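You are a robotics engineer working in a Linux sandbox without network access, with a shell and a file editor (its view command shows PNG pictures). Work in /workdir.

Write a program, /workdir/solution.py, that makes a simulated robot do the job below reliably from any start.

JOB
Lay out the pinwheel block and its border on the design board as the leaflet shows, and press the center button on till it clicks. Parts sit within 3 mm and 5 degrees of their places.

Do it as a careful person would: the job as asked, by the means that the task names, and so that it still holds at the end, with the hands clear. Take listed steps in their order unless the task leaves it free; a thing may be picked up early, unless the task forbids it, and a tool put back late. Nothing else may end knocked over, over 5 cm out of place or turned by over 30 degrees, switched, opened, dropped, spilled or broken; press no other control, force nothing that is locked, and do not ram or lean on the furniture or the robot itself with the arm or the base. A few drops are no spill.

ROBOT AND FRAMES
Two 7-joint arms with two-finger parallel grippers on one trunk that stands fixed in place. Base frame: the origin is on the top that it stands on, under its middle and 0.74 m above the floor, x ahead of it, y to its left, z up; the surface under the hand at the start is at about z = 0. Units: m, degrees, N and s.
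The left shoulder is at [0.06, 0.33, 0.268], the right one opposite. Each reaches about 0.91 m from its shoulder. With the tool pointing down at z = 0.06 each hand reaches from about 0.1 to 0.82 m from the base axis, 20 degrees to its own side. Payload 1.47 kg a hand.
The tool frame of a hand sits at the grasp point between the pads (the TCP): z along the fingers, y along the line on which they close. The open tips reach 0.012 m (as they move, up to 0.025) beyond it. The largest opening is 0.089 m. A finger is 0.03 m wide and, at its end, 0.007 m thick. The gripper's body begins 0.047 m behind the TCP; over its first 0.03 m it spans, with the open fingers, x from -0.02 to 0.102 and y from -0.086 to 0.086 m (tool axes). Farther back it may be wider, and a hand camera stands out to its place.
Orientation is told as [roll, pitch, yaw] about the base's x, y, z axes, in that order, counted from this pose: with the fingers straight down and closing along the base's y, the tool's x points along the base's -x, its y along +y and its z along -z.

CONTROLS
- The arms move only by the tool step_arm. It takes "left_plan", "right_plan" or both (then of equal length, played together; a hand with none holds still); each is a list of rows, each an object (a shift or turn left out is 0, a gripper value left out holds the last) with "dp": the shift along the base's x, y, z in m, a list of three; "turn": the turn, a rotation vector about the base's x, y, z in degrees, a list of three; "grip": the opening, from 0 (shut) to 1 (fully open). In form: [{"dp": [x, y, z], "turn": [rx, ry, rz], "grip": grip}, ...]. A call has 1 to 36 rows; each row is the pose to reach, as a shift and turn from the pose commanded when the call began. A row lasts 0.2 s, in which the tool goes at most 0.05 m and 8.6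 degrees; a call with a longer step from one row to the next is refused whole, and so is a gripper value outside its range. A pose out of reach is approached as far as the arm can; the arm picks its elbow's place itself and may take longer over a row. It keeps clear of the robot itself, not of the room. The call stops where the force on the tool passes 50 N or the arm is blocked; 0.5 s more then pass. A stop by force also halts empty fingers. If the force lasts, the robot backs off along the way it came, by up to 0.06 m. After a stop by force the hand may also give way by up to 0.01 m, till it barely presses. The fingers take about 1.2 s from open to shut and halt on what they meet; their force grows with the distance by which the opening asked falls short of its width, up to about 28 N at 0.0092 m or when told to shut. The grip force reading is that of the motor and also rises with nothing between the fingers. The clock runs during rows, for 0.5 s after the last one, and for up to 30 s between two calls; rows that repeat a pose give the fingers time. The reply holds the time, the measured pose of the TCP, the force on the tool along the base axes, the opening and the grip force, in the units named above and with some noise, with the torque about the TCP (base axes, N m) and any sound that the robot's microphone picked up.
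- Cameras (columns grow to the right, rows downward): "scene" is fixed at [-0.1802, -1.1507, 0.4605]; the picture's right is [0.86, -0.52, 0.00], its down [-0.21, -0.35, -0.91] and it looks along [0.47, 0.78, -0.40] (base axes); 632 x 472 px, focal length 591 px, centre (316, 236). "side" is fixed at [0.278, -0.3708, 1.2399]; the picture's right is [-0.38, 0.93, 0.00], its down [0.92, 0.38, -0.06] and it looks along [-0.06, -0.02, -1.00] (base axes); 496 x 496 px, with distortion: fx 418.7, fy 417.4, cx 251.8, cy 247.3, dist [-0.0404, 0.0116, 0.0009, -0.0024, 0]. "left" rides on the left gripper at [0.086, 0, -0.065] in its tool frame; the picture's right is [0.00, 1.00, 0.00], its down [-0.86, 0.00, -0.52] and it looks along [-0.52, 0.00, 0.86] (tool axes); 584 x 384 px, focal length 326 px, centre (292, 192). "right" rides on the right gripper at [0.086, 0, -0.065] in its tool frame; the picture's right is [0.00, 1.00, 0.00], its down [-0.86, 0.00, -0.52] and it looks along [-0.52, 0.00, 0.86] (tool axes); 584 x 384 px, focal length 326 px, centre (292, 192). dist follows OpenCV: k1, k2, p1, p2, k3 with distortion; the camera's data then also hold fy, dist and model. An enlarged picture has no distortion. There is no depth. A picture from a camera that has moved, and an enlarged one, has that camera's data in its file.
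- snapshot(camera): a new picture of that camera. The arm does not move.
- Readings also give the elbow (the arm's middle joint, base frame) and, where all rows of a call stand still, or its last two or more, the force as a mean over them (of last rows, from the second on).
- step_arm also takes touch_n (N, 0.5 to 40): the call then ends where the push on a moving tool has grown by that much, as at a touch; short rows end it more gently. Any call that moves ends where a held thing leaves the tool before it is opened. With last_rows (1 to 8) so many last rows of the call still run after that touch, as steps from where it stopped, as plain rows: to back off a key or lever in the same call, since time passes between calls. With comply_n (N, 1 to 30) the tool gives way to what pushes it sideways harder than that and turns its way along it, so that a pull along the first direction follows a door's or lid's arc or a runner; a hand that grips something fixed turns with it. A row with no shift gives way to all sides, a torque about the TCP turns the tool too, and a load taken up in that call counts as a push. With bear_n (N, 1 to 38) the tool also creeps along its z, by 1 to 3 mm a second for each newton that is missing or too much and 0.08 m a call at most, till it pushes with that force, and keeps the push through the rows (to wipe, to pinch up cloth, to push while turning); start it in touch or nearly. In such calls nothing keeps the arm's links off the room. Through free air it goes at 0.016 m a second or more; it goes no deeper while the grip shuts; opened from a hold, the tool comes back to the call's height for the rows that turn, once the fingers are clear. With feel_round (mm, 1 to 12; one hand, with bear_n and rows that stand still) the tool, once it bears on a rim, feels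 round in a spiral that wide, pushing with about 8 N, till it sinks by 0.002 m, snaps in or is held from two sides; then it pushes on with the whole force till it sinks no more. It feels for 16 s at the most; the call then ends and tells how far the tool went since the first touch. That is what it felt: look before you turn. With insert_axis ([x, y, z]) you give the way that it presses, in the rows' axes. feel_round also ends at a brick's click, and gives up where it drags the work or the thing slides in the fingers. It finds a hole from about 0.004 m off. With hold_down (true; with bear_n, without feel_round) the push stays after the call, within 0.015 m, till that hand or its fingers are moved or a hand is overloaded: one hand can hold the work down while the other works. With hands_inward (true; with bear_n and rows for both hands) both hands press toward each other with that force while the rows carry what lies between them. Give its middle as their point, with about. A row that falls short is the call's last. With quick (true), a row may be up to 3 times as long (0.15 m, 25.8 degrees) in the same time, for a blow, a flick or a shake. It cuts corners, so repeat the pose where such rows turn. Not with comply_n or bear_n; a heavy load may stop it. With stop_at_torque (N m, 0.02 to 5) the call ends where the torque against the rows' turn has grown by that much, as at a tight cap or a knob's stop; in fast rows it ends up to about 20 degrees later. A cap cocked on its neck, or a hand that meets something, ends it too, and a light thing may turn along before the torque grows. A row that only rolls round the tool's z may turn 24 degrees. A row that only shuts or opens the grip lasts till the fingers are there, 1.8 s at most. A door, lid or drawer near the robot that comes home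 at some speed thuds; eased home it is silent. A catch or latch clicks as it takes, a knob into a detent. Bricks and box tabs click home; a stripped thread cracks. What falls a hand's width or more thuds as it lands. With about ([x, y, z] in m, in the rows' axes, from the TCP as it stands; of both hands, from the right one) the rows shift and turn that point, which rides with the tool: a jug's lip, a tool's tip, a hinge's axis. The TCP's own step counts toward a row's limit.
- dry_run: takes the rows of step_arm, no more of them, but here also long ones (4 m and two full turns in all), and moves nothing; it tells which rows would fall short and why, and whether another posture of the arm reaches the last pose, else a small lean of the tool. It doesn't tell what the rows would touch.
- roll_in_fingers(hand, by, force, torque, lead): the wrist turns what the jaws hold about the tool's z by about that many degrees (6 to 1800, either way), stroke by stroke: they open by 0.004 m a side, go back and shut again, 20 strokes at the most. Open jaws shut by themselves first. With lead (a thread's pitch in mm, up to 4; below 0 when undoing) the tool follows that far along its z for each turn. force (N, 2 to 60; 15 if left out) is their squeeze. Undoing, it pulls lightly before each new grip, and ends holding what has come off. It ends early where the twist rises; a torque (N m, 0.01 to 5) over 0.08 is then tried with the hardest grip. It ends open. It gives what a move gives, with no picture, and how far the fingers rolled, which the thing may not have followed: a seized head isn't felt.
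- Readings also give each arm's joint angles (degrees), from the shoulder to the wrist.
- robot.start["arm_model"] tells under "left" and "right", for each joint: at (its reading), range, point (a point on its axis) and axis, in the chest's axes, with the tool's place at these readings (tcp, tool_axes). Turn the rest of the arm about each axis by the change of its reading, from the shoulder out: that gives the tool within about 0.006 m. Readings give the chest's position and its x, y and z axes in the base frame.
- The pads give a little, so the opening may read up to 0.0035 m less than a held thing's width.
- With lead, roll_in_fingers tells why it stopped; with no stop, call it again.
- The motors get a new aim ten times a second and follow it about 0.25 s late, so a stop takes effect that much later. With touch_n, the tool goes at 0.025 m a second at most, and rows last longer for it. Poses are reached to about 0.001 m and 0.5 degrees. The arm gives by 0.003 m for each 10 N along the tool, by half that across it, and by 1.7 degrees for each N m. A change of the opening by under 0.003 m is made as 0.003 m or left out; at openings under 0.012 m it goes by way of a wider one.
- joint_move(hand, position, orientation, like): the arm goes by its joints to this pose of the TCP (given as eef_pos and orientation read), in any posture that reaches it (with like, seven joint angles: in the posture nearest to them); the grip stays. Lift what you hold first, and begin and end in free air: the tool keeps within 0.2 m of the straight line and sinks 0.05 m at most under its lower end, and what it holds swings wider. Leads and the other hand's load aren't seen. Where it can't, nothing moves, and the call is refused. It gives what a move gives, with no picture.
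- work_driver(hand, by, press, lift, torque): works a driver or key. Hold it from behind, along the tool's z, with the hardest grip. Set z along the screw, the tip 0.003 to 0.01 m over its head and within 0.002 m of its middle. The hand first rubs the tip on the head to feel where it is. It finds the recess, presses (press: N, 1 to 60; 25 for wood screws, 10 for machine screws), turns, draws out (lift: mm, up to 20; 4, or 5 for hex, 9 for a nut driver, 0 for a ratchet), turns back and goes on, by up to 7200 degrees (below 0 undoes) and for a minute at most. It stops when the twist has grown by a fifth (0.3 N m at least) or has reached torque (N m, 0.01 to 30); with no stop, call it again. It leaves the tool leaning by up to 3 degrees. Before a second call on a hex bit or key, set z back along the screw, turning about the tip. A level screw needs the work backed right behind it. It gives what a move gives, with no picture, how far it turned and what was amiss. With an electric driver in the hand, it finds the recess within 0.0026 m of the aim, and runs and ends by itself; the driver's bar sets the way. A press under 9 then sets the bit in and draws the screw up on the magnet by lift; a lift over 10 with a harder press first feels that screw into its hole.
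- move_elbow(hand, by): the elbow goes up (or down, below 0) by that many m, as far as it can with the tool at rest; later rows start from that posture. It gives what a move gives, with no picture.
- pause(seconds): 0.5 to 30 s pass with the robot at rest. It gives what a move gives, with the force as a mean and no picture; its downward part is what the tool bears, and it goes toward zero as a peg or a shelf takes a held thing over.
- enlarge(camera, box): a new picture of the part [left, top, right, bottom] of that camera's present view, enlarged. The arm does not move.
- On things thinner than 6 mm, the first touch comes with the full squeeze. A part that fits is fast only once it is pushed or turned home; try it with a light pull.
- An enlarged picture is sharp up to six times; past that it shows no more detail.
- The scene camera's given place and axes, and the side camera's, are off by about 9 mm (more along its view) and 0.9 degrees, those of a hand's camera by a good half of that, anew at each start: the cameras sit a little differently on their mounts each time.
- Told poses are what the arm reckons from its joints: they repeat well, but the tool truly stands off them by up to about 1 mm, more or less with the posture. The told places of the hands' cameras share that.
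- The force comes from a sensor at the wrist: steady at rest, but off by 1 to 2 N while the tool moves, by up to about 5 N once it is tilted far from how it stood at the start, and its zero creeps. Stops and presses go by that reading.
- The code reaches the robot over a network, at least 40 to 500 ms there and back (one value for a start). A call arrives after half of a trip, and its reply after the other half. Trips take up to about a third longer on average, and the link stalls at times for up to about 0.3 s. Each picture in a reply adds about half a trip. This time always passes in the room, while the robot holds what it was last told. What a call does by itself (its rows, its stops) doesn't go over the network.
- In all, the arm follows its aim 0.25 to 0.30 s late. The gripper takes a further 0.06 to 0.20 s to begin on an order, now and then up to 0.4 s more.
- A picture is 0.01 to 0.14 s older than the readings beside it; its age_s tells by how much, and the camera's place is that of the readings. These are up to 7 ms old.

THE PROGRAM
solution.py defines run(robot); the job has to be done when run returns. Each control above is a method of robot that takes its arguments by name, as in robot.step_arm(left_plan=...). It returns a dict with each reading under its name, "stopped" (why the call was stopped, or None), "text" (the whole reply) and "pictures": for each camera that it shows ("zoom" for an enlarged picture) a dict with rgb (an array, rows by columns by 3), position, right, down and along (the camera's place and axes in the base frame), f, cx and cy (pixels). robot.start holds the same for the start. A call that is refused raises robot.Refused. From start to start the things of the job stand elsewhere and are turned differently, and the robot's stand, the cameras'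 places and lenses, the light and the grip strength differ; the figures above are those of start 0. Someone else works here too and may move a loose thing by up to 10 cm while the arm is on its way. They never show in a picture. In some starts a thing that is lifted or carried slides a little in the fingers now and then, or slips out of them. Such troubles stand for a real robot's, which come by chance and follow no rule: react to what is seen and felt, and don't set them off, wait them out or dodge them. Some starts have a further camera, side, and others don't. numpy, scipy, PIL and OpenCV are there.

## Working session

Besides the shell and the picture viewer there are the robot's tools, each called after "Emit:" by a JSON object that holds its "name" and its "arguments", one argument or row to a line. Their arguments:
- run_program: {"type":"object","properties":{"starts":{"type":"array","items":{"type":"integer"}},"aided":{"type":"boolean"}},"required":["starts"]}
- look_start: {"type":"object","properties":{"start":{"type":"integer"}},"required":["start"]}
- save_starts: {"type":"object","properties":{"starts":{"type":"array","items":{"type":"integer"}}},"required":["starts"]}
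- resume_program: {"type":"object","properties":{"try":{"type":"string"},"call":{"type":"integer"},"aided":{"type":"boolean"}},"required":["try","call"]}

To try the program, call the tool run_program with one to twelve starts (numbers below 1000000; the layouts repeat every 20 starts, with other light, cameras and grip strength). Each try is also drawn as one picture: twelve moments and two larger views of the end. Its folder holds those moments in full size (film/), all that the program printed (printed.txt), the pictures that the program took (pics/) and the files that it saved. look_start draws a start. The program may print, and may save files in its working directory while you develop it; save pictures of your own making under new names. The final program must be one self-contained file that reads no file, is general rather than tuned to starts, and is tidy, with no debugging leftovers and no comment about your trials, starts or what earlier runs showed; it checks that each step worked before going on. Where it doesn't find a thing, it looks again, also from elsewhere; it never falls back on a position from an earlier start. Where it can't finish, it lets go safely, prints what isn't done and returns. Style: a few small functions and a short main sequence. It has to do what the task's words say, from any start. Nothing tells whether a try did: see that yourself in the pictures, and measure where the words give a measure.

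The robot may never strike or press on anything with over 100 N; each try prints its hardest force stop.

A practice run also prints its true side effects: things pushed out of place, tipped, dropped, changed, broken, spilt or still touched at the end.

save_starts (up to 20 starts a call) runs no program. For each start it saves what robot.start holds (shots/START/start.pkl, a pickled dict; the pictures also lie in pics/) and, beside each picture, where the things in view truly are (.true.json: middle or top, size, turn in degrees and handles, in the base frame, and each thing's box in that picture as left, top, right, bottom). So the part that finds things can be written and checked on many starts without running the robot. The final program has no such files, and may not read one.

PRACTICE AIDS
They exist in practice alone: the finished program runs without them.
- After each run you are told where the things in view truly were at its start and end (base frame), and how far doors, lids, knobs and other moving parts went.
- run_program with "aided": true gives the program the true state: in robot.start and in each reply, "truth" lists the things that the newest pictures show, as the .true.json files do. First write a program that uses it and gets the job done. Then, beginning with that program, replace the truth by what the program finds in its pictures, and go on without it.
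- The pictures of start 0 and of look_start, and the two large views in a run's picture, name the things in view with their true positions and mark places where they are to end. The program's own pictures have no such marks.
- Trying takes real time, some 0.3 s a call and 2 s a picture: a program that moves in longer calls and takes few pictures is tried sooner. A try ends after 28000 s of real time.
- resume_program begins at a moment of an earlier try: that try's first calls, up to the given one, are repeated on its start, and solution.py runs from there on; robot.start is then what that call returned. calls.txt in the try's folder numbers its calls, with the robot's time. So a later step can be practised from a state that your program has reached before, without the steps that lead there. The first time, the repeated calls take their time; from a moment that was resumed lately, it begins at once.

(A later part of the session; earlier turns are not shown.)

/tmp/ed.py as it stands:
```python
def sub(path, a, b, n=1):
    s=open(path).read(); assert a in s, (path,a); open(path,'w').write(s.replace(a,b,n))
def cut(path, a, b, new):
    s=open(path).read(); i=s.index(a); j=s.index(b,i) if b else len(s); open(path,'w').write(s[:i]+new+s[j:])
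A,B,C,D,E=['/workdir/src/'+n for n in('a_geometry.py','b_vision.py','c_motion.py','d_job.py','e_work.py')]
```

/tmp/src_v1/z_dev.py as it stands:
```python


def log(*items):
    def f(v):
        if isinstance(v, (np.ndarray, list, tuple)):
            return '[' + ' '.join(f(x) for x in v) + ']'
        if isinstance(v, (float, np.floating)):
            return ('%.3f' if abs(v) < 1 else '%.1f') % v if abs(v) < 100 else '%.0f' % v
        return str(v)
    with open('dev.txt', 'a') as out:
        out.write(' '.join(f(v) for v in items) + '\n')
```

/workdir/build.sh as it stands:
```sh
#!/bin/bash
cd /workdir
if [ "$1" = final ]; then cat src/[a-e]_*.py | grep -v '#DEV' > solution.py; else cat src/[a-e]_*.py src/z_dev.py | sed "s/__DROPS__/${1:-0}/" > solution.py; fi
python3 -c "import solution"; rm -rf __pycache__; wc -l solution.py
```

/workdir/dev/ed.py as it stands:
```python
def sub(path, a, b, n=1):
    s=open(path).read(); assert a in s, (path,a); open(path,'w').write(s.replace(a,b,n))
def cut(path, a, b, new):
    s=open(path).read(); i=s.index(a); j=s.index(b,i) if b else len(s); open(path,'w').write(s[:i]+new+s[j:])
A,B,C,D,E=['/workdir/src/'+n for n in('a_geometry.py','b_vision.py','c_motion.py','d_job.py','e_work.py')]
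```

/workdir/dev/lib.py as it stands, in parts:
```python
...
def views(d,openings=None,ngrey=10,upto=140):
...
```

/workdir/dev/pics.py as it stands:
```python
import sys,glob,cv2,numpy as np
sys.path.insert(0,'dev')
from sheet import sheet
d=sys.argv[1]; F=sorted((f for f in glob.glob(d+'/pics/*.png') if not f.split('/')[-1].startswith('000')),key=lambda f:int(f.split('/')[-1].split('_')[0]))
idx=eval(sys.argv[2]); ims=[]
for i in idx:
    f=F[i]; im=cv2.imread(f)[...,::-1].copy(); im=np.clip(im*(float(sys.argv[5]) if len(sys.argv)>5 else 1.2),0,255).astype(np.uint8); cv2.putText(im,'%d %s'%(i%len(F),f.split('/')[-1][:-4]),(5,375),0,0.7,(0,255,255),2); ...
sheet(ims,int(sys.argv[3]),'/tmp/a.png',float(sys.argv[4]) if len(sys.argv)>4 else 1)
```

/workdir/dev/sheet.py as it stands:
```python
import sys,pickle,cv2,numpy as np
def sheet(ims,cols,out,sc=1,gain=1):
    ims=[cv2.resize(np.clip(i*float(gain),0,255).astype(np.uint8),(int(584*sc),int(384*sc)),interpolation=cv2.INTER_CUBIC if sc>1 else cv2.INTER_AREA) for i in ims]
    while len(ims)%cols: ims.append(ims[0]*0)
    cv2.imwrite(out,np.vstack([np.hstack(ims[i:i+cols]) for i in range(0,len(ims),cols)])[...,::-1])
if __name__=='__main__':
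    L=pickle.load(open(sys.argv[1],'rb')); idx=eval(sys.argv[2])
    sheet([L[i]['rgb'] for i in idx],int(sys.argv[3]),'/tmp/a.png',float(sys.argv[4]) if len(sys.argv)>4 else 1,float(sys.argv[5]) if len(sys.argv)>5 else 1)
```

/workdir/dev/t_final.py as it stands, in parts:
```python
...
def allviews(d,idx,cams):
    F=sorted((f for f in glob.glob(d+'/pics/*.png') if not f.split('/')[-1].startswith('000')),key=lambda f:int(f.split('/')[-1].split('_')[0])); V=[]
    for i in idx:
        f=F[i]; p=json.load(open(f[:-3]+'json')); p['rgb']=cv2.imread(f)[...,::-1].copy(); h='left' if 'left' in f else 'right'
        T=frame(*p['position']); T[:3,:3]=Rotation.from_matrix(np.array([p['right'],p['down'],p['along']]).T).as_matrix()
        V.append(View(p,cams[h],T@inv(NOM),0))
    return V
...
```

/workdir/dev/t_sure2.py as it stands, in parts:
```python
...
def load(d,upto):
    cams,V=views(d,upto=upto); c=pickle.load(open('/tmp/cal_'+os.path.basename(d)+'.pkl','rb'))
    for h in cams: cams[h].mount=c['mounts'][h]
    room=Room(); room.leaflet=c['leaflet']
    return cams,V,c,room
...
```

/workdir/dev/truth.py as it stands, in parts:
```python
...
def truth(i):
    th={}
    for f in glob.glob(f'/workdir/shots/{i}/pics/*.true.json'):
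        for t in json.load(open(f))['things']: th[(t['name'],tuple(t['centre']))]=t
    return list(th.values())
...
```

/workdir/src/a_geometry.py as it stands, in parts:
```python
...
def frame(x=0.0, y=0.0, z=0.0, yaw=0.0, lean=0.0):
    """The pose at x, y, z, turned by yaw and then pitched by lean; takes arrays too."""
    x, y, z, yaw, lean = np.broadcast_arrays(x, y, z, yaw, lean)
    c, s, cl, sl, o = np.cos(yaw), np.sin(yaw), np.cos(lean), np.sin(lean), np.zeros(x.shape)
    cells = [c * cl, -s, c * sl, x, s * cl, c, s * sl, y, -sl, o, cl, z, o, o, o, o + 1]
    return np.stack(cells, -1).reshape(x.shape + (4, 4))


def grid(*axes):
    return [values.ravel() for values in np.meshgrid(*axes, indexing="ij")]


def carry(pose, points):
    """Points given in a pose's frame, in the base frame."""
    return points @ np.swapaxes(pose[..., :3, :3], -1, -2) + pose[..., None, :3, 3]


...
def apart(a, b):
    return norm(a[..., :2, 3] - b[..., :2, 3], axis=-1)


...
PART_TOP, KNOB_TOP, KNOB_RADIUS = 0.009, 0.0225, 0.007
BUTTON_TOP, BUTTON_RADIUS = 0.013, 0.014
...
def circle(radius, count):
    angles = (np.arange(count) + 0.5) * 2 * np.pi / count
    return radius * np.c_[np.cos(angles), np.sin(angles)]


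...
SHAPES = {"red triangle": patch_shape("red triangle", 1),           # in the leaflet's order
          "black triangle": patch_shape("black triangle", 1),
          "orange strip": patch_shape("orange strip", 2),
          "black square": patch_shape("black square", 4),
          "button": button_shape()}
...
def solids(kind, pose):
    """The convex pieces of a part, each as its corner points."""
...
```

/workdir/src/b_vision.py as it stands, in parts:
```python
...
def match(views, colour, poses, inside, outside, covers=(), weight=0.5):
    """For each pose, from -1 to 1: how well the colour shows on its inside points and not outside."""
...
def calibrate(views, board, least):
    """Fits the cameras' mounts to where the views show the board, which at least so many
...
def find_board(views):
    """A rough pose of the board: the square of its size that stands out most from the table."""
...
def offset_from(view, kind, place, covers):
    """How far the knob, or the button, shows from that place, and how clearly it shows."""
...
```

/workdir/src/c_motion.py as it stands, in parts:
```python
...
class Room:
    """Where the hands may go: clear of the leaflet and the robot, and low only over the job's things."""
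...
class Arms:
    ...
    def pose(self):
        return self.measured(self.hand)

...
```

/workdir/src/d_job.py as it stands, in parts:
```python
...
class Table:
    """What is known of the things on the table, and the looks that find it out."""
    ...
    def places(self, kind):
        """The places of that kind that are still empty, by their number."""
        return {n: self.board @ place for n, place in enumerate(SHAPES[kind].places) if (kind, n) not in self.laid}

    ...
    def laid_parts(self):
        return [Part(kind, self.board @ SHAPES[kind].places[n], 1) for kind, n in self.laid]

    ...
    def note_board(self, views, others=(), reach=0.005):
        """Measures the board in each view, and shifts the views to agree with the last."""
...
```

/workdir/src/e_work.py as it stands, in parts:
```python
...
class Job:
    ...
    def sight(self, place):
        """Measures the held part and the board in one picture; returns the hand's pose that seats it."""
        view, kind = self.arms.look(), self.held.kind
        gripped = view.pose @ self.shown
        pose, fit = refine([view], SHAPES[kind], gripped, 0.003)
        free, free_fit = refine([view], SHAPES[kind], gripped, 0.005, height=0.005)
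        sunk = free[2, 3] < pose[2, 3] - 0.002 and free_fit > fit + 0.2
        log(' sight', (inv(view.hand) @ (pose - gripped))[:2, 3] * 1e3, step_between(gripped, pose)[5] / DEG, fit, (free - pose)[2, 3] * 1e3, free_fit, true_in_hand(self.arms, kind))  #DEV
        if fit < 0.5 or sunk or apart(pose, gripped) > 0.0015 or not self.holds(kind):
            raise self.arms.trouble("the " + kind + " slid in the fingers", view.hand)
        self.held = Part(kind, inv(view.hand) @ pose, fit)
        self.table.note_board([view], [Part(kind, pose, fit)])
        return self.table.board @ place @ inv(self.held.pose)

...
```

```bash
cd /workdir && cat > dev/t_stat.py <<'EOF'
import glob,re,numpy as np,collections,sys
R=[]
for f in sorted(glob.glob('runs/0[2-9]*/dev.txt')):
    if f<'runs/'+sys.argv[1]: continue
    L=[l for l in open(f) if ' J ' not in l and 'STOP' not in l]
    k=0
    for i,l in enumerate(L):
        if ' held ' in l: k=0
        m=re.match(r' *\d+  sight \[(\S+) (\S+)\] ([-\d.]+) ([-\d.]+) ([-\d.]+) ([-\d.]+)',l)
        if not m: continue
        dx,dy,yaw,fit,dz,ff=map(float,m.groups()); k+=1
        res=None
        for n in L[i+1:i+12]:
            if ' sight' in n or 'does not go' in n: res='again'; break
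            if ' sits' in n: res='ok'; break
            if 'TROUBLE' in n: res='trouble'; break
        R.append((np.hypot(dx,dy),abs(yaw),fit,dz,ff,k,res,f[5:-8],l.split()[0]))
for first in (True,False):
  print('first' if first else 'later')
  for lo,hi in [(0,.3),(.3,.5),(.5,.7),(.7,.9),(.9,1.1),(1.1,1.5),(1.5,99)]:
    print('  shift',lo,hi,dict(collections.Counter(r[6] for r in R if lo<=r[0]<hi and (r[5]==1)==first)))
  for lo,hi in [(-99,-3),(-3,-2),(-2,-1.5),(-1.5,-1),(-1,1),(1,2),(2,99)]:
    print('  dz',lo,hi,dict(collections.Counter(r[6] for r in R if lo<=r[3]<hi and (r[5]==1)==first)))
print(collections.Counter(r[5] for r in R if r[6]=='ok'))
for r in R:
    if r[5]==1 and r[6]=='again': print(['%.2f'%v for v in r[:5]],r[7:])
EOF
python3 dev/t_stat.py 021
```

```text
first
  shift 0 0.3 {'ok': 282, 'again': 66, None: 1, 'trouble': 4}
  shift 0.3 0.5 {'ok': 16, 'again': 4, 'trouble': 1}
  shift 0.5 0.7 {'again': 3, 'ok': 2, 'trouble': 1}
  shift 0.7 0.9 {'again': 2, 'trouble': 1, 'ok': 3}
  shift 0.9 1.1 {'ok': 1}
  shift 1.1 1.5 {'again': 3, 'ok': 1}
  shift 1.5 99 {'trouble': 20}
  dz -99 -3 {'trouble': 13, 'ok': 1, 'again': 1}
  dz -3 -2 {'trouble': 2, 'ok': 1}
  dz -2 -1.5 {'ok': 1, 'again': 2}
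  dz -1.5 -1 {'ok': 12, 'again': 5, 'trouble': 2}
  dz -1 1 {'ok': 253, 'again': 64, 'trouble': 6, None: 1}
  dz 1 2 {'ok': 26, 'again': 3, 'trouble': 2}
  dz 2 99 {'ok': 11, 'again': 3, 'trouble': 2}
later
  shift 0 0.3 {'ok': 48, 'again': 54}
  shift 0.3 0.5 {'ok': 12, 'again': 7}
  shift 0.5 0.7 {'ok': 4, 'again': 19}
  shift 0.7 0.9 {'again': 21, 'ok': 5}
  shift 0.9 1.1 {'again': 10, 'ok': 2}
  shift 1.1 1.5 {'ok': 2, 'again': 24}
  shift 1.5 99 {'trouble': 2, 'again': 3}
  dz -99 -3 {'again': 18, 'ok': 1}
  dz -3 -2 {'ok': 2, 'again': 5}
  dz -2 -1.5 {'trouble': 1, 'ok': 1, 'again': 3}
  dz -1.5 -1 {'again': 3}
  dz -1 1 {'ok': 58, 'again': 77}
  dz 1 2 {'again': 13, 'ok': 6}
  dz 2 99 {'again': 19, 'ok': 5, 'trouble': 1}
Counter({1: 305, 2: 44, 5: 11, 4: 6, 3: 4, 10: 3, 9: 2, 6: 2, 8: 1})
['0.04', '0.01', '1.00', '-0.60', '1.00'] ('024_start21', '76')
['0.80', '0.10', '0.85', '0.84', '0.98'] ('024_start22', '78')
['0.16', '0.64', '1.00', '1.20', '1.00'] ('024_start22', '96')
['0.14', '0.09', '0.89', '0.58', '0.88'] ('024_start23', '42')
['0.56', '4.40', '0.94', '-0.35', '0.94'] ('024_start23', '51')
['0.06', '0.00', '1.00', '0.11', '1.00'] ('024_start23', '73')
['0.14', '0.03', '1.00', '0.27', '1.00'] ('024_start23', '90')
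['0.06', '0.05', '1.00', '-0.77', '1.00'] ('024_start23', '95')
['0.02', '0.11', '1.00', '-0.61', '1.00'] ('024_start23', '120')
['1.34', '0.13', '0.85', '-0.51', '0.84'] ('024_start23', '125')
['0.04', '0.14', '0.96', '-0.01', '0.96'] ('024_start26', '249')
['0.09', '0.14', '0.94', '0.44', '0.94'] ('024_start29', '26')
['0.04', '0.10', '0.93', '5.50', '0.96'] ('024_start29', '70')
['0.16', '0.24', '1.00', '-0.45', '1.00'] ('024_start29', '79')
['0.11', '0.16', '0.92', '-0.02', '0.92'] ('024_start31', '83')
['0.12', '0.02', '1.00', '-0.67', '0.99'] ('027_start32', '34')
['0.02', '0.02', '0.97', '-0.01', '0.97'] ('027_start32', '51')
['0.59', '0.01', '0.74', '0.66', '0.90'] ('027_start32', '68')
['0.04', '0.06', '0.90', '0.06', '0.90'] ('027_start33', '26')
['0.03', '0.00', '0.97', '0.41', '1.00'] ('027_start33', '55')
['0.11', '0.21', '1.00', '0.21', '1.00'] ('027_start33', '60')
['0.38', '0.00', '1.00', '0.49', '0.96'] ('027_start33', '80')
['0.08', '0.07', '1.00', '7.20', '1.00'] ('027_start34', '39')
['0.04', '0.01', '0.96', '-0.72', '0.96'] ('027_start34', '86')
['0.05', '0.10', '1.00', '-0.27', '0.99'] ('027_start34', '91')
['0.06', '0.13', '0.99', '-0.52', '0.99'] ('027_start34', '99')
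['0.06', '0.02', '0.96', '0.10', '0.96'] ('027_start37', '66')
['0.02', '0.00', '1.00', '-0.72', '1.00'] ('027_start37', '79')
['0.01', '0.00', '0.94', '-0.39', '0.94'] ('027_start38', '42')
['0.21', '0.18', '0.90', '-0.26', '0.86'] ('027_start38', '101')
['0.29', '0.02', '0.93', '-1.00', '0.98'] ('027_start39', '45')
['0.17', '7.10', '0.94', '-0.82', '0.94'] ('027_start39', '53')
['0.09', '0.03', '1.00', '-0.13', '1.00'] ('027_start39', '65')
['0.28', '0.04', '0.87', '0.73', '1.00'] ('027_start39', '82')
['1.20', '8.00', '0.53', '-6.50', '0.68'] ('027_start39', '90')
['0.04', '0.05', '0.91', '0.47', '0.97'] ('027_start39', '98')
['0.05', '0.00', '1.00', '-0.72', '1.00'] ('027_start39', '103')
['0.02', '0.04', '0.89', '-0.56', '0.89'] ('027_start39', '114')
['0.13', '0.12', '0.96', '-1.30', '1.00'] ('027_start39', '119')
['0.23', '0.99', '0.98', '1.20', '0.98'] ('027_start39', '137')
['0.05', '0.07', '0.89', '0.60', '0.92'] ('027_start46', '26')
['0.16', '0.03', '0.98', '0.78', '0.96'] ('027_start46', '73')
['1.21', '0.08', '0.88', '0.61', '0.88'] ('027_start46', '106')
['0.19', '0.01', '1.00', '0.41', '1.00'] ('028_start10', '50')
['0.76', '0.00', '0.76', '0.55', '0.87'] ('028_start15', '76')
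['0.07', '0.09', '1.00', '-0.53', '1.00'] ('028_start15', '92')
['0.02', '0.08', '1.00', '-0.12', '1.00'] ('028_start15', '116')
['0.08', '0.03', '0.91', '-0.01', '0.91'] ('028_start19', '35')
['0.07', '0.01', '0.88', '1.80', '1.00'] ('028_start19', '73')
['0.33', '0.41', '1.00', '0.03', '1.00'] ('028_start19', '85')
['0.07', '0.04', '0.95', '-0.08', '0.95'] ('028_start19', '90')
['0.06', '0.03', '0.80', '-1.60', '1.00'] ('028_start19', '118')
['0.03', '0.05', '0.92', '0.48', '0.89'] ('029_start16', '25')
['0.07', '0.05', '1.00', '-0.25', '1.00'] ('029_start16', '78')
['0.59', '0.07', '0.86', '-0.03', '0.82'] ('029_start16', '107')
['0.11', '0.15', '1.00', '-0.17', '1.00'] ('029_start16', '134')
['0.12', '0.04', '1.00', '-0.92', '1.00'] ('029_start4', '34')
['0.06', '0.08', '0.96', '-0.79', '0.96'] ('029_start4', '44')
['0.18', '0.07', '1.00', '-0.46', '1.00'] ('029_start4', '117')
['0.26', '0.53', '0.94', '0.32', '0.95'] ('031_start111', '30')
['0.11', '0.03', '1.00', '-0.57', '1.00'] ('031_start111', '35')
['0.19', '0.04', '0.91', '-0.39', '0.91'] ('031_start111', '48')
['0.16', '0.60', '1.00', '0.34', '0.98'] ('031_start111', '91')
['0.02', '0.06', '1.00', '-0.62', '1.00'] ('031_start111', '100')
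['0.38', '0.05', '0.58', '5.80', '0.76'] ('031_start111', '118')
['0.17', '0.06', '1.00', '-0.61', '1.00'] ('031_start117', '88')
['0.02', '0.05', '1.00', '-0.80', '1.00'] ('031_start117', '93')
['0.02', '0.05', '0.93', '0.07', '0.93'] ('031_start117', '98')
['0.25', '0.12', '1.00', '0.73', '1.00'] ('031_start117', '110')
['0.05', '0.07', '0.92', '-0.28', '0.89'] ('032_start17', '43')
['0.04', '0.12', '0.89', '-0.12', '0.87'] ('032_start17', '48')
['0.02', '0.05', '0.96', '-0.36', '0.99'] ('032_start17', '81')
['0.13', '0.07', '0.97', '-0.96', '1.00'] ('032_start4', '35')
['0.10', '0.15', '0.91', '-1.20', '0.91'] ('032_start4', '58')
['0.35', '0.12', '0.89', '-1.30', '1.00'] ('032_start4', '65')
['0.10', '0.06', '0.90', '-1.40', '1.00'] ('032_start4', '103')
['0.24', '0.20', '1.00', '-1.20', '1.00'] ('032_start4', '108')
['0.20', '0.26', '0.82', '-1.90', '0.90'] ('032_start4', '159')
```

```bash
cd /workdir && python3 - <<'EOF'
import json
T=[json.loads(l) for l in open('runs/032_start4/truth.txt')]
for i in (45,60,100,146,147,148,151,186,189,195):
    t=T[i]; t=t.get('things',[]) if isinstance(t,dict) else t
    print(i,[(x['centre'],x['yaw'],x['size']) for x in t if 'black tri' in x['name'] and abs(x['centre'][0]-0.336)<0.02 and abs(x['centre'][1]-0.04)<0.02], [(x['centre'],x['yaw']) for x in t if 'board' in x['name']])
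EOF
grep -n "sits black triangle 1" runs/032_start4/dev.txt; python3 dev/pics.py runs/032_start4 "[147,148,149,187]" 2 1.3
```

```text
45 [] [([0.376, 0.002, 0.014], -93.0)]
60 [] [([0.376, 0.002, 0.014], -93.0)]
100 [([0.336, 0.042, 0.021], 87.0, [0.074, 0.07, 0.023])] [([0.376, 0.002, 0.014], -93.0)]
146 [([0.337, 0.042, 0.021], 87.0, [0.074, 0.07, 0.023])] [([0.376, 0.002, 0.014], -93.0)]
147 [([0.337, 0.042, 0.021], 87.0, [0.074, 0.07, 0.023])] [([0.376, 0.002, 0.014], -93.0)]
148 [([0.337, 0.042, 0.021], 87.0, [0.074, 0.07, 0.023])] [([0.376, 0.002, 0.014], -93.0)]
151 [([0.337, 0.042, 0.021], 87.0, [0.074, 0.07, 0.023])] [([0.376, 0.002, 0.014], -93.0)]
186 [([0.337, 0.041, 0.021], 87.0, [0.074, 0.07, 0.023])] [([0.376, 0.001, 0.014], -93.0)]
189 [([0.337, 0.041, 0.021], 87.0, [0.074, 0.07, 0.023])] [([0.376, 0.001, 0.014], -93.0)]
195 [([0.336, 0.041, 0.021], 87.0, [0.074, 0.07, 0.023])] [([0.375, 0.001, 0.014], -93.0)]
254: 74  sits black triangle 1 2.3 0.73
515:146  sits black triangle 1 2.6 0.69
520:148  sits black triangle 1 2.9 0.74
669:186  sits black triangle 1 0.56 0.67
681:189  sits black triangle 1 2.6 0.63
715:196  sits black triangle 1 2.8 0.59
720:198  sits black triangle 1 1.6 0.74
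```

View /tmp/a.png

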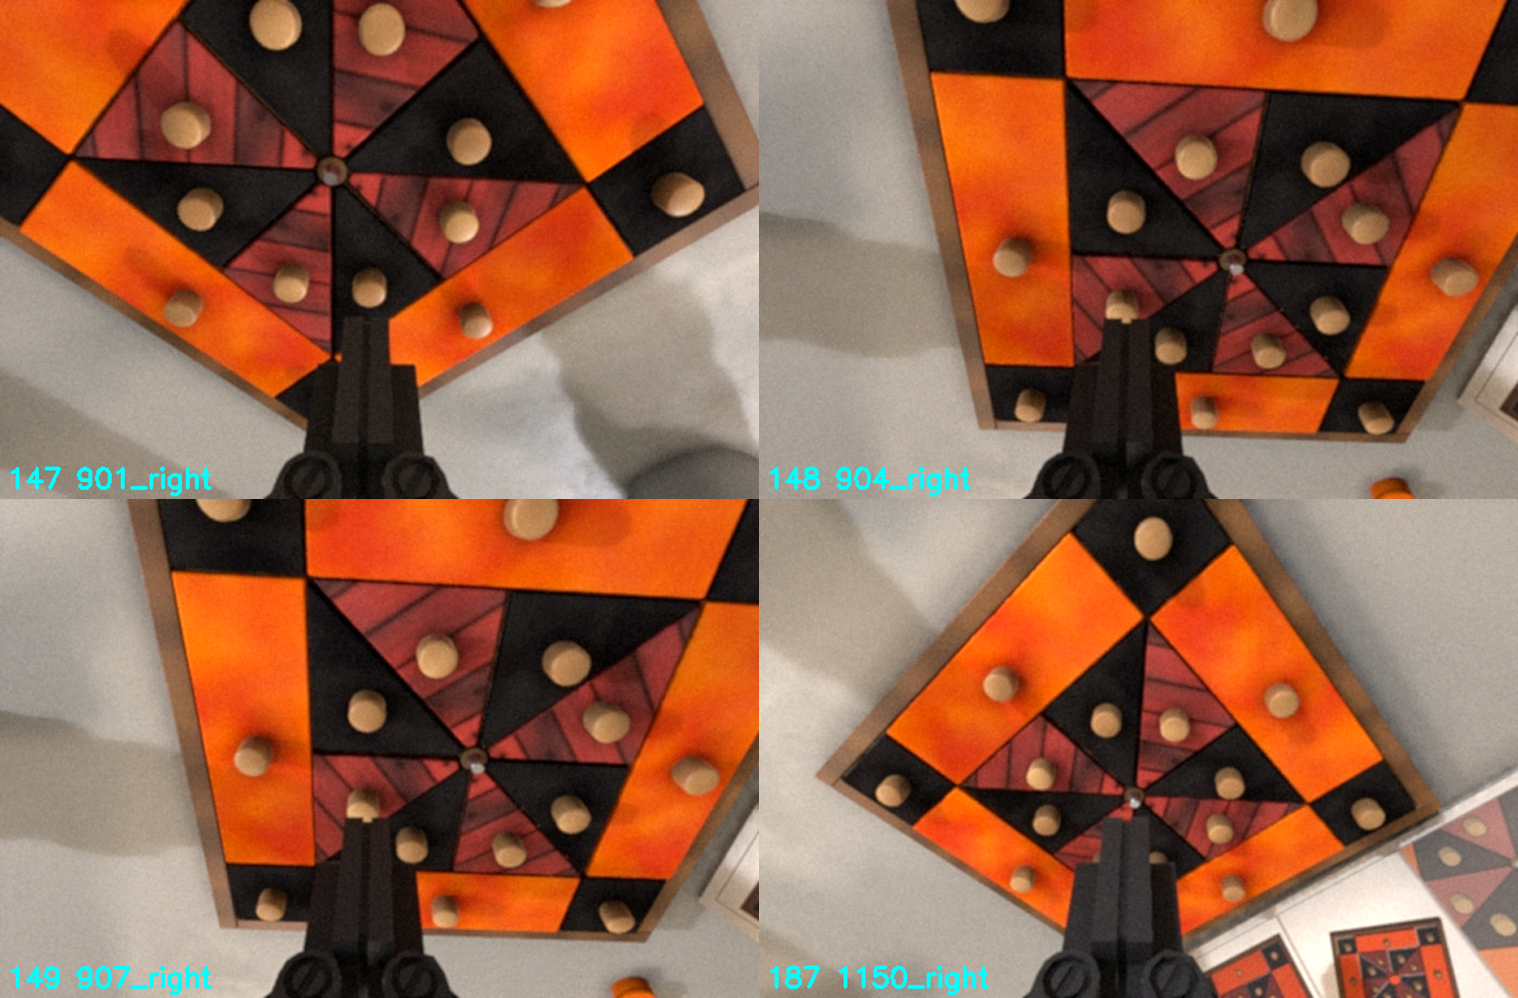

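```bash
cd /workdir && cat > dev/t_bias.py <<'EOF'
exec(open('/workdir/dev/t_final.py').read().split("if __name__")[0])
from multiprocessing import Pool
cv2.setNumThreads(1)
def vec(view, kind, place, covers):
    shape, near, ring = SHAPES[kind], np.arange(-0.006, 0.0061, 0.0005), circle(1, 32)
    radius, low, high = (BUTTON_RADIUS, 0, BUTTON_TOP) if kind == "button" else (KNOB_RADIUS, PART_TOP, KNOB_TOP)
    facing = ring @ carry(inv(place), view.pose[None, :3, 3])[0, :2] > 0
    inner, outer = (np.c_[ring * (radius + d), np.where(facing, low, high - 0.002)] for d in (-0.001, 0.001))
    poses = place @ frame(*grid(near, near))
    scores = match([view], shape.colour, poses, *((inner, outer) if kind == "button" else (outer, inner)), covers)
    best = poses[scores > scores.max() - 0.03].mean(0)
    return (best-place)[:2,3], offset_from(view,kind,place,covers)[1]
def work(d):
    cams,V=views(d,upto=16); b=calibrate(V[:10],find_board(V[:10]),1); b=calibrate(V[:16],b,1)
    V=allviews(d,range(-5,0),cams); arms=type('A',(),{})(); arms.room=Room(); arms.room.leaflet=frame(2,0); t=Table(arms); t.board=b
    t.laid={(k,n) for k in SHAPES for n in range(len(SHAPES[k].places))}; out=[]
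    try: t.note_board(V)
    except Trouble: return []
    b=t.board
    for k,n in t.laid:
        place=b@SHAPES[k].places[n]; kn=[solids(p.kind,p.pose)[-1] for p in t.laid_parts() if apart(p.pose,place)>0.01]
        for i,v in enumerate(V):
            o,c=vec(v,k,place,kn); e=v.pose[:2,3]-place[:2,3]; slope=norm(e)/(v.pose[2,3]-0.02); e/=norm(e)
            out.append((os.path.basename(d),k,n,i,c,*(o@place[:2,:2]*1e3),o@e*1e3,(o[1]*e[0]-o[0]*e[1])*1e3,slope))
    return out
if __name__=='__main__':
    D=[d for d in sorted(glob.glob('/workdir/runs/0[23]*_start*')) if os.path.basename(d)>'027' and 'Done' in open(d+'/printed.txt').read()]
    with Pool(2) as p: R=sum(p.map(work,D),[])
    pickle.dump(R,open('/tmp/bias.pkl','wb'))
    for k in SHAPES:
        a=np.array([r[4:] for r in R if r[1]==k and r[4]>0.5])
        print(k,len(a),'mean',a[:,1:5].mean(0),'sd',a[:,1:5].std(0),'by slope',[np.round(a[(a[:,5]>=lo)&(a[:,5]<lo+.3),3].mean(),1) for lo in (0,.3,.6,.9)])
EOF
time python3 dev/t_bias.py 2>&1 | grep -v Warn
```

```text
red triangle 321 mean [ 0.23  0.26 -0.84 -0.04] sd [0.71 0.77 0.54 0.47] by slope [np.float64(-0.4), np.float64(-0.7), np.float64(-1.0), np.float64(-1.1)]
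black triangle 309 mean [ 0.14  0.29 -0.91 -0.11] sd [0.9  0.89 0.64 0.67] by slope [np.float64(-0.5), np.float64(-0.7), np.float64(-1.1), np.float64(-1.3)]
orange strip 302 mean [ 0.55 -0.04 -0.89 -0.04] sd [0.72 0.86 0.7  0.52] by slope [np.float64(-0.1), np.float64(-0.4), np.float64(-0.9), np.float64(-1.3)]
black square 205 mean [ 0.58  0.47 -0.9   0.  ] sd [0.8  0.79 0.77 0.65] by slope [np.float64(-0.1), np.float64(-0.5), np.float64(-1.0), np.float64(-1.4)]
button 67 mean [-0.1  -0.01 -0.4  -0.05] sd [0.72 0.62 0.79 0.36] by slope [np.float64(-0.4), np.float64(-0.6), np.float64(0.2), np.float64(-1.0)]
real	1m15.583s
user	2m10.168s
sys	0m6.918s
```

```bash
cd /workdir && python3 - <<'EOF'
exec(open('/workdir/dev/ed.py').read())
sub(B,'''    radius, low, high = (BUTTON_RADIUS, 0, BUTTON_TOP) if kind == "button" else (KNOB_RADIUS, PART_TOP, KNOB_TOP)
''','''    knob, button = (KNOB_RADIUS, PART_TOP + 0.001, KNOB_TOP - 0.001), (BUTTON_RADIUS, 0, BUTTON_TOP - 0.002)
    radius, low, high = button if kind == "button" else knob
''')
sub(B,'np.where(facing, low, high - 0.002)]','np.where(facing, low, high)]')
sub(E,'apart(pose, gripped) > 0.0015','apart(pose, gripped) > 0.001')
sub('/workdir/dev/t_bias.py','(BUTTON_RADIUS, 0, BUTTON_TOP) if kind == "button" else (KNOB_RADIUS, PART_TOP, KNOB_TOP)','(BUTTON_RADIUS, 0, BUTTON_TOP) if kind == "button" else (KNOB_RADIUS, PART_TOP+.001, KNOB_TOP+.001)')
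EOF
cat > /tmp/q.py <<'EOF'
import pickle,numpy as np,collections
R=pickle.load(open('/tmp/bias.pkl','rb')); G=collections.defaultdict(list)
for r in R: G[r[:3]].append((r[4],np.hypot(r[5],r[6])))
a=np.array([max(v) for v in G.values()]); print(len(a),np.percentile(a[:,1],[50,90,99,100]).round(2),(a[:,1]>2.6).sum(),np.percentile(a[:,0],[0,1,50]).round(2))
EOF
python3 /tmp/q.py; python3 dev/t_bias.py 2>&1 | grep -v Warn; python3 /tmp/q.py; python3 dev/t_sits.py
```

```text
408 [1.03 1.82 2.45 2.69] 3 [0.36 0.46 0.81]
red triangle 321 mean [ 0.13  0.16 -0.16 -0.04] sd [0.46 0.5  0.5  0.47] by slope [np.float64(-0.1), np.float64(-0.2), np.float64(-0.2), np.float64(-0.1)]
black triangle 313 mean [ 0.09  0.14 -0.25 -0.1 ] sd [0.62 0.65 0.59 0.64] by slope [np.float64(-0.2), np.float64(-0.2), np.float64(-0.3), np.float64(-0.3)]
orange strip 302 mean [ 0.16 -0.04 -0.1  -0.04] sd [0.5  0.55 0.57 0.5 ] by slope [np.float64(0.1), np.float64(0.0), np.float64(-0.1), np.float64(-0.3)]
black square 206 mean [ 0.21  0.1  -0.1   0.02] sd [0.64 0.65 0.71 0.61] by slope [np.float64(0.0), np.float64(-0.0), np.float64(-0.2), np.float64(-0.3)]
button 67 mean [-0.1  -0.01 -0.4  -0.05] sd [0.72 0.62 0.79 0.36] by slope [np.float64(-0.4), np.float64(-0.6), np.float64(0.2), np.float64(-1.0)]
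408 [0.56 1.25 1.93 2.85] 2 [0.36 0.46 0.82]
true red triangle 56 near 56 clear pct [0.71 0.78 0.88 0.98 0.99] [56, 56, 56, 56, 56]
true black triangle 53 near 53 clear pct [0.54 0.62 0.82 0.97 0.97] [53, 53, 53, 53, 53]
true orange strip 52 near 52 clear pct [0.69 0.72 0.83 0.93 0.94] [52, 52, 52, 52, 52]
true black square 52 near 52 clear pct [0.56 0.62 0.78 0.97 0.99] [52, 52, 52, 52, 52]
true button 13 near 13 clear pct [0.61 0.61 0.72 0.96 0.96] [13, 13, 13, 13, 13]
empty red triangle 84 near 65 clear pct [-1.   -1.   -0.77  0.    0.  ] [0, 0, 0, 0, 0]
empty black triangle 305 near 168 clear pct [-1.   -0.99 -0.79  0.    0.  ] [0, 0, 0, 0, 0]
empty orange strip 514 near 403 clear pct [-1.   -1.   -0.68  0.    0.  ] [0, 0, 0, 0, 0]
empty black square 722 near 537 clear pct [-1.   -1.   -0.02  0.    0.  ] [0, 0, 0, 0, 0]
empty button 213 near 169 clear pct [-1. -1. -1.  0.  0.] [0, 0, 0, 0, 0]
shift6 red triangle 336 near 0 clear pct None [0, 0, 0, 0, 0]
shift6 black triangle 318 near 0 clear pct None [0, 0, 0, 0, 0]
shift6 orange strip 312 near 0 clear pct None [0, 0, 0, 0, 0]
shift6 black square 312 near 0 clear pct None [0, 0, 0, 0, 0]
shift6 button 78 near 0 clear pct None [0, 0, 0, 0, 0]
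shift9 red triangle 336 near 0 clear pct None [0, 0, 0, 0, 0]
shift9 black triangle 318 near 0 clear pct None [0, 0, 0, 0, 0]
shift9 orange strip 312 near 0 clear pct None [0, 0, 0, 0, 0]
shift9 black square 312 near 0 clear pct None [0, 0, 0, 0, 0]
shift9 button 78 near 0 clear pct None [0, 0, 0, 0, 0]
shift13 red triangle 336 near 9 clear pct [-0.24 -0.23 -0.04  0.05  0.05] [0, 0, 0, 0, 0]
shift13 black triangle 318 near 15 clear pct [-0.26 -0.25 -0.13  0.1   0.1 ] [0, 0, 0, 0, 0]
shift13 orange strip 312 near 0 clear pct None [0, 0, 0, 0, 0]
shift13 black square 312 near 7 clear pct [0.02 0.03 0.07 0.08 0.08] [0, 0, 0, 0, 0]
shift13 button 78 near 0 clear pct None [0, 0, 0, 0, 0]
shift20 red triangle 336 near 124 clear pct [-0.68 -0.64 -0.04  0.02  0.02] [0, 0, 0, 0, 0]
shift20 black triangle 318 near 77 clear pct [-0.71 -0.69 -0.15  0.05  0.08] [0, 0, 0, 0, 0]
shift20 orange strip 312 near 167 clear pct [-0.34 -0.24 -0.09  0.03  0.03] [0, 0, 0, 0, 0]
shift20 black square 312 near 79 clear pct [-0.62 -0.58 -0.46 -0.05 -0.05] [0, 0, 0, 0, 0]
shift20 button 78 near 0 clear pct None [0, 0, 0, 0, 0]
```

```bash
cd /workdir && ./build.sh 0
```

```text
1360 solution.py
```

Emit:
{"name": "run_program", "arguments": {
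  "starts": [6,4,11,39],
  "aided": true
}}

```text
start 6: the program ran to its end; ended at 885 s after 666 calls; force stops 0; side effects: none; picture: runs/033_start6/film.png
truly, at the start (base frame, m): design board middle [0.303, -0.342, 0.014], turned -94.0 degrees; red triangle patch middle [0.049, -0.206, 0.012], turned 44.0 degrees; red triangle patch middle [0.247, -0.109, 0.012], turned 127.0 degrees; red triangle patch middle [0.366, -0.08, 0.012], turned -89.0 degrees; red triangle patch middle [0.384, -0.037, 0.012], turned 82.0 degrees; black triangle patch middle [0.234, -0.553, 0.012], turned -75.0 degrees; black triangle patch middle [0.013, -0.467, 0.012], turned 160.0 degrees; black triangle patch middle [0.603, -0.693, 0.012], turned 173.0 degrees; black triangle patch middle [0.344, -0.571, 0.012], turned 67.0 degrees; orange border strip middle [0.227, 0.024, 0.012], turned -95.0 degrees; orange border strip middle [0.202, 0.151, 0.012], turned -76.0 degrees; orange border strip middle [0.131, -0.666, 0.012], turned 85.0 degrees; orange border strip middle [0.261, -0.74, 0.012], turned -89.0 degrees; black corner square middle [0.521, 0.026, 0.012], turned -145.0 degrees; black corner square middle [0.522, 0.186, 0.012], turned 112.0 degrees; black corner square middle [0.436, -0.687, 0.012], turned -104.0 degrees
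truly, at the end (base frame, m): design board middle [0.302, -0.341, 0.014], turned -94.0 degrees; red triangle patch middle [0.259, -0.376, 0.021], turned 175.0 degrees; red triangle patch middle [0.268, -0.298, 0.021], turned 86.0 degrees; red triangle patch middle [0.337, -0.385, 0.021], turned -94.0 degrees; red triangle patch middle [0.346, -0.306, 0.021], turned -4.0 degrees; black triangle patch middle [0.262, -0.379, 0.021], turned 176.0 degrees; black triangle patch middle [0.34, -0.382, 0.021], turned -94.0 degrees; black triangle patch middle [0.343, -0.304, 0.021], turned -4.0 degrees; black triangle patch middle [0.265, -0.3, 0.021], turned 85.0 degrees; orange border strip middle [0.31, -0.24, 0.021], turned -94.0 degrees; orange border strip middle [0.201, -0.334, 0.021], turned -4.0 degrees; orange border strip middle [0.295, -0.443, 0.021], turned 86.0 degrees; orange border strip middle [0.404, -0.349, 0.021], turned -4.0 degrees; black corner square middle [0.209, -0.233, 0.021], turned -5.0 degrees; black corner square middle [0.194, -0.435, 0.021], turned -4.0 degrees; black corner square middle [0.412, -0.248, 0.021], turned -95.0 degrees
Trouble: the red triangle slid in the fingers
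Trouble: the red triangle slid in the fingers
Trouble: the black square slid in the fingers
Trouble: the black square slid in the fingers
Done: all parts sit in their places and the button clicked.

start 4: the program ran to its end; ended at 1013 s after 710 calls; force stops 0; side effects: none; picture: runs/033_start4/film.png
truly, at the start (base frame, m): design board middle [0.376, 0.002, 0.014], turned -93.0 degrees; red triangle patch middle [0.174, 0.217, 0.012], turned -75.0 degrees; red triangle patch middle [0.308, 0.227, 0.012], turned 82.0 degrees; red triangle patch middle [0.432, 0.217, 0.012], turned -97.0 degrees; red triangle patch middle [0.442, 0.219, 0.012], turned 79.0 degrees; black triangle patch middle [0.278, -0.2, 0.012], turned -85.0 degrees; black triangle patch middle [0.297, -0.234, 0.012], turned 88.0 degrees; black triangle patch middle [0.43, -0.206, 0.012], turned -101.0 degrees; black triangle patch middle [0.398, -0.26, 0.012], turned 103.0 degrees; orange border strip middle [0.331, 0.354, 0.012], turned -88.0 degrees; orange border strip middle [0.245, 0.502, 0.012], turned 5.0 degrees; orange border strip middle [0.263, -0.318, 0.012], turned -92.0 degrees; orange border strip middle [0.256, -0.39, 0.012], turned -90.0 degrees; black corner square middle [0.468, 0.413, 0.012], turned -14.0 degrees; black corner square middle [0.374, 0.501, 0.012], turned -81.0 degrees; black corner square middle [0.418, -0.374, 0.012], turned 27.0 degrees
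truly, at the end (base frame, m): design board middle [0.376, 0.001, 0.014], turned -93.0 degrees; red triangle patch middle [0.418, 0.037, 0.021], turned -3.0 degrees; red triangle patch middle [0.334, -0.035, 0.021], turned 177.0 degrees; red triangle patch middle [0.413, -0.042, 0.021], turned -93.0 degrees; red triangle patch middle [0.34, 0.043, 0.021], turned 87.0 degrees; black triangle patch middle [0.415, 0.04, 0.021], turned -3.0 degrees; black triangle patch middle [0.338, 0.041, 0.021], turned 87.0 degrees; black triangle patch middle [0.414, -0.039, 0.021], turned -93.0 degrees; black triangle patch middle [0.335, -0.038, 0.021], turned 177.0 degrees; orange border strip middle [0.38, 0.103, 0.021], turned -93.0 degrees; orange border strip middle [0.275, 0.006, 0.021], turned -3.0 degrees; orange border strip middle [0.477, -0.004, 0.021], turned 177.0 degrees; orange border strip middle [0.371, -0.1, 0.021], turned -92.0 degrees; black corner square middle [0.481, 0.098, 0.021], turned -93.0 degrees; black corner square middle [0.279, 0.107, 0.021], turned -92.0 degrees; black corner square middle [0.27, -0.095, 0.021], turned -3.0 degrees
Trouble: the red triangle slid in the fingers
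Trouble: the part slipped out of the fingers
Trouble: the black triangle does not go into its place
Trouble: the part slipped out of the fingers
Done: all parts sit in their places and the button clicked.

start 11: the program ran to its end; ended at 772 s after 564 calls; force stops 0; side effects: none; picture: runs/033_start11/film.png
truly, at the start (base frame, m): design board middle [0.306, -0.19, 0.014], turned -84.0 degrees; red triangle patch middle [0.138, 0.053, 0.012], turned 62.0 degrees; red triangle patch middle [0.244, 0.064, 0.012], turned 85.0 degrees; red triangle patch middle [0.376, 0.035, 0.012], turned -109.0 degrees; red triangle patch middle [0.446, 0.063, 0.012], turned 90.0 degrees; black triangle patch middle [0.307, -0.4, 0.012], turned -94.0 degrees; black triangle patch middle [0.154, -0.448, 0.012], turned -121.0 degrees; black triangle patch middle [0.444, -0.421, 0.012], turned -81.0 degrees; black triangle patch middle [0.433, -0.443, 0.012], turned 96.0 degrees; orange border strip middle [0.341, 0.164, 0.012], turned -107.0 degrees; orange border strip middle [0.239, 0.284, 0.012], turned -97.0 degrees; orange border strip middle [0.307, -0.535, 0.012], turned -95.0 degrees; orange border strip middle [0.206, -0.622, 0.012], turned -100.0 degrees; black corner square middle [0.548, 0.192, 0.012], turned -117.0 degrees; black corner square middle [0.567, 0.278, 0.012], turned 131.0 degrees; black corner square middle [0.468, -0.535, 0.012], turned 5.0 degrees
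truly, at the end (base frame, m): design board middle [0.306, -0.19, 0.014], turned -84.0 degrees; red triangle patch middle [0.342, -0.148, 0.021], turned 6.0 degrees; red triangle patch middle [0.264, -0.153, 0.021], turned 96.0 degrees; red triangle patch middle [0.269, -0.231, 0.021], turned -174.0 degrees; black triangle patch middle [0.273, -0.234, 0.021], turned -174.0 degrees; black triangle patch middle [0.35, -0.223, 0.021], turned -84.0 degrees; black triangle patch middle [0.338, -0.145, 0.021], turned 6.0 degrees; black triangle patch middle [0.262, -0.156, 0.021], turned 96.0 degrees; orange border strip middle [0.407, -0.18, 0.021], turned -174.0 degrees; orange border strip middle [0.296, -0.088, 0.021], turned 96.0 degrees; orange border strip middle [0.205, -0.2, 0.021], turned 6.0 degrees; orange border strip middle [0.316, -0.29, 0.021], turned -84.0 degrees; black corner square middle [0.396, -0.079, 0.021], turned -174.0 degrees; black corner square middle [0.195, -0.1, 0.021], turned -174.0 degrees; black corner square middle [0.417, -0.28, 0.021], turned 6.0 degrees; black corner square middle [0.215, -0.301, 0.021], turned 96.0 degrees
Trouble: the black square slid in the fingers
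Trouble: the black square slid in the fingers
Done: all parts sit in their places and the button clicked.

start 39: the program ran to its end; ended at 936 s after 733 calls; force stops 0; side effects: none; picture: runs/033_start39/film.png
truly, at the start (base frame, m): design board middle [0.317, 0.071, 0.014], turned -83.0 degrees; red triangle patch middle [0.207, 0.289, 0.012], turned -112.0 degrees; red triangle patch middle [0.239, 0.332, 0.012], turned 88.0 degrees; red triangle patch middle [0.362, 0.322, 0.012], turned -90.0 degrees; red triangle patch middle [0.423, 0.325, 0.012], turned 103.0 degrees; black triangle patch middle [0.286, -0.14, 0.012], turned -87.0 degrees; black triangle patch middle [0.102, -0.159, 0.012], turned -16.0 degrees; black triangle patch middle [0.434, -0.154, 0.012], turned -81.0 degrees; black triangle patch middle [0.587, -0.279, 0.012], turned 40.0 degrees; orange border strip middle [0.171, 0.415, 0.012], turned -88.0 degrees; orange border strip middle [0.551, 0.495, 0.012], turned -26.0 degrees; orange border strip middle [0.296, -0.258, 0.012], turned -113.0 degrees; orange border strip middle [0.223, -0.364, 0.012], turned 93.0 degrees; black corner square middle [0.32, 0.494, 0.012], turned -177.0 degrees; black corner square middle [0.231, 0.534, 0.012], turned 166.0 degrees; black corner square middle [0.554, -0.168, 0.012], turned 125.0 degrees
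truly, at the end (base frame, m): design board middle [0.317, 0.071, 0.014], turned -83.0 degrees; red triangle patch middle [0.281, 0.029, 0.021], turned -173.0 degrees; red triangle patch middle [0.352, 0.113, 0.021], turned 7.0 degrees; red triangle patch middle [0.359, 0.036, 0.021], turned -83.0 degrees; red triangle patch middle [0.275, 0.107, 0.021], turned 97.0 degrees; black triangle patch middle [0.284, 0.027, 0.021], turned -173.0 degrees; black triangle patch middle [0.361, 0.038, 0.021], turned -83.0 degrees; black triangle patch middle [0.35, 0.116, 0.021], turned 7.0 degrees; black triangle patch middle [0.272, 0.104, 0.021], turned 97.0 degrees; orange border strip middle [0.305, 0.172, 0.021], turned -83.0 degrees; orange border strip middle [0.418, 0.083, 0.021], turned 7.0 degrees; orange border strip middle [0.216, 0.059, 0.021], turned -173.0 degrees; orange border strip middle [0.329, -0.029, 0.021], turned 97.0 degrees; black corner square middle [0.204, 0.16, 0.021], turned -172.0 degrees; black corner square middle [0.405, 0.184, 0.021], turned 97.0 degrees; black corner square middle [0.43, -0.017, 0.021], turned 97.0 degrees
Trouble: the black triangle slid in the fingers
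Trouble: the orange strip slid in the fingers
Done: all parts sit in their places and the button clicked.
```

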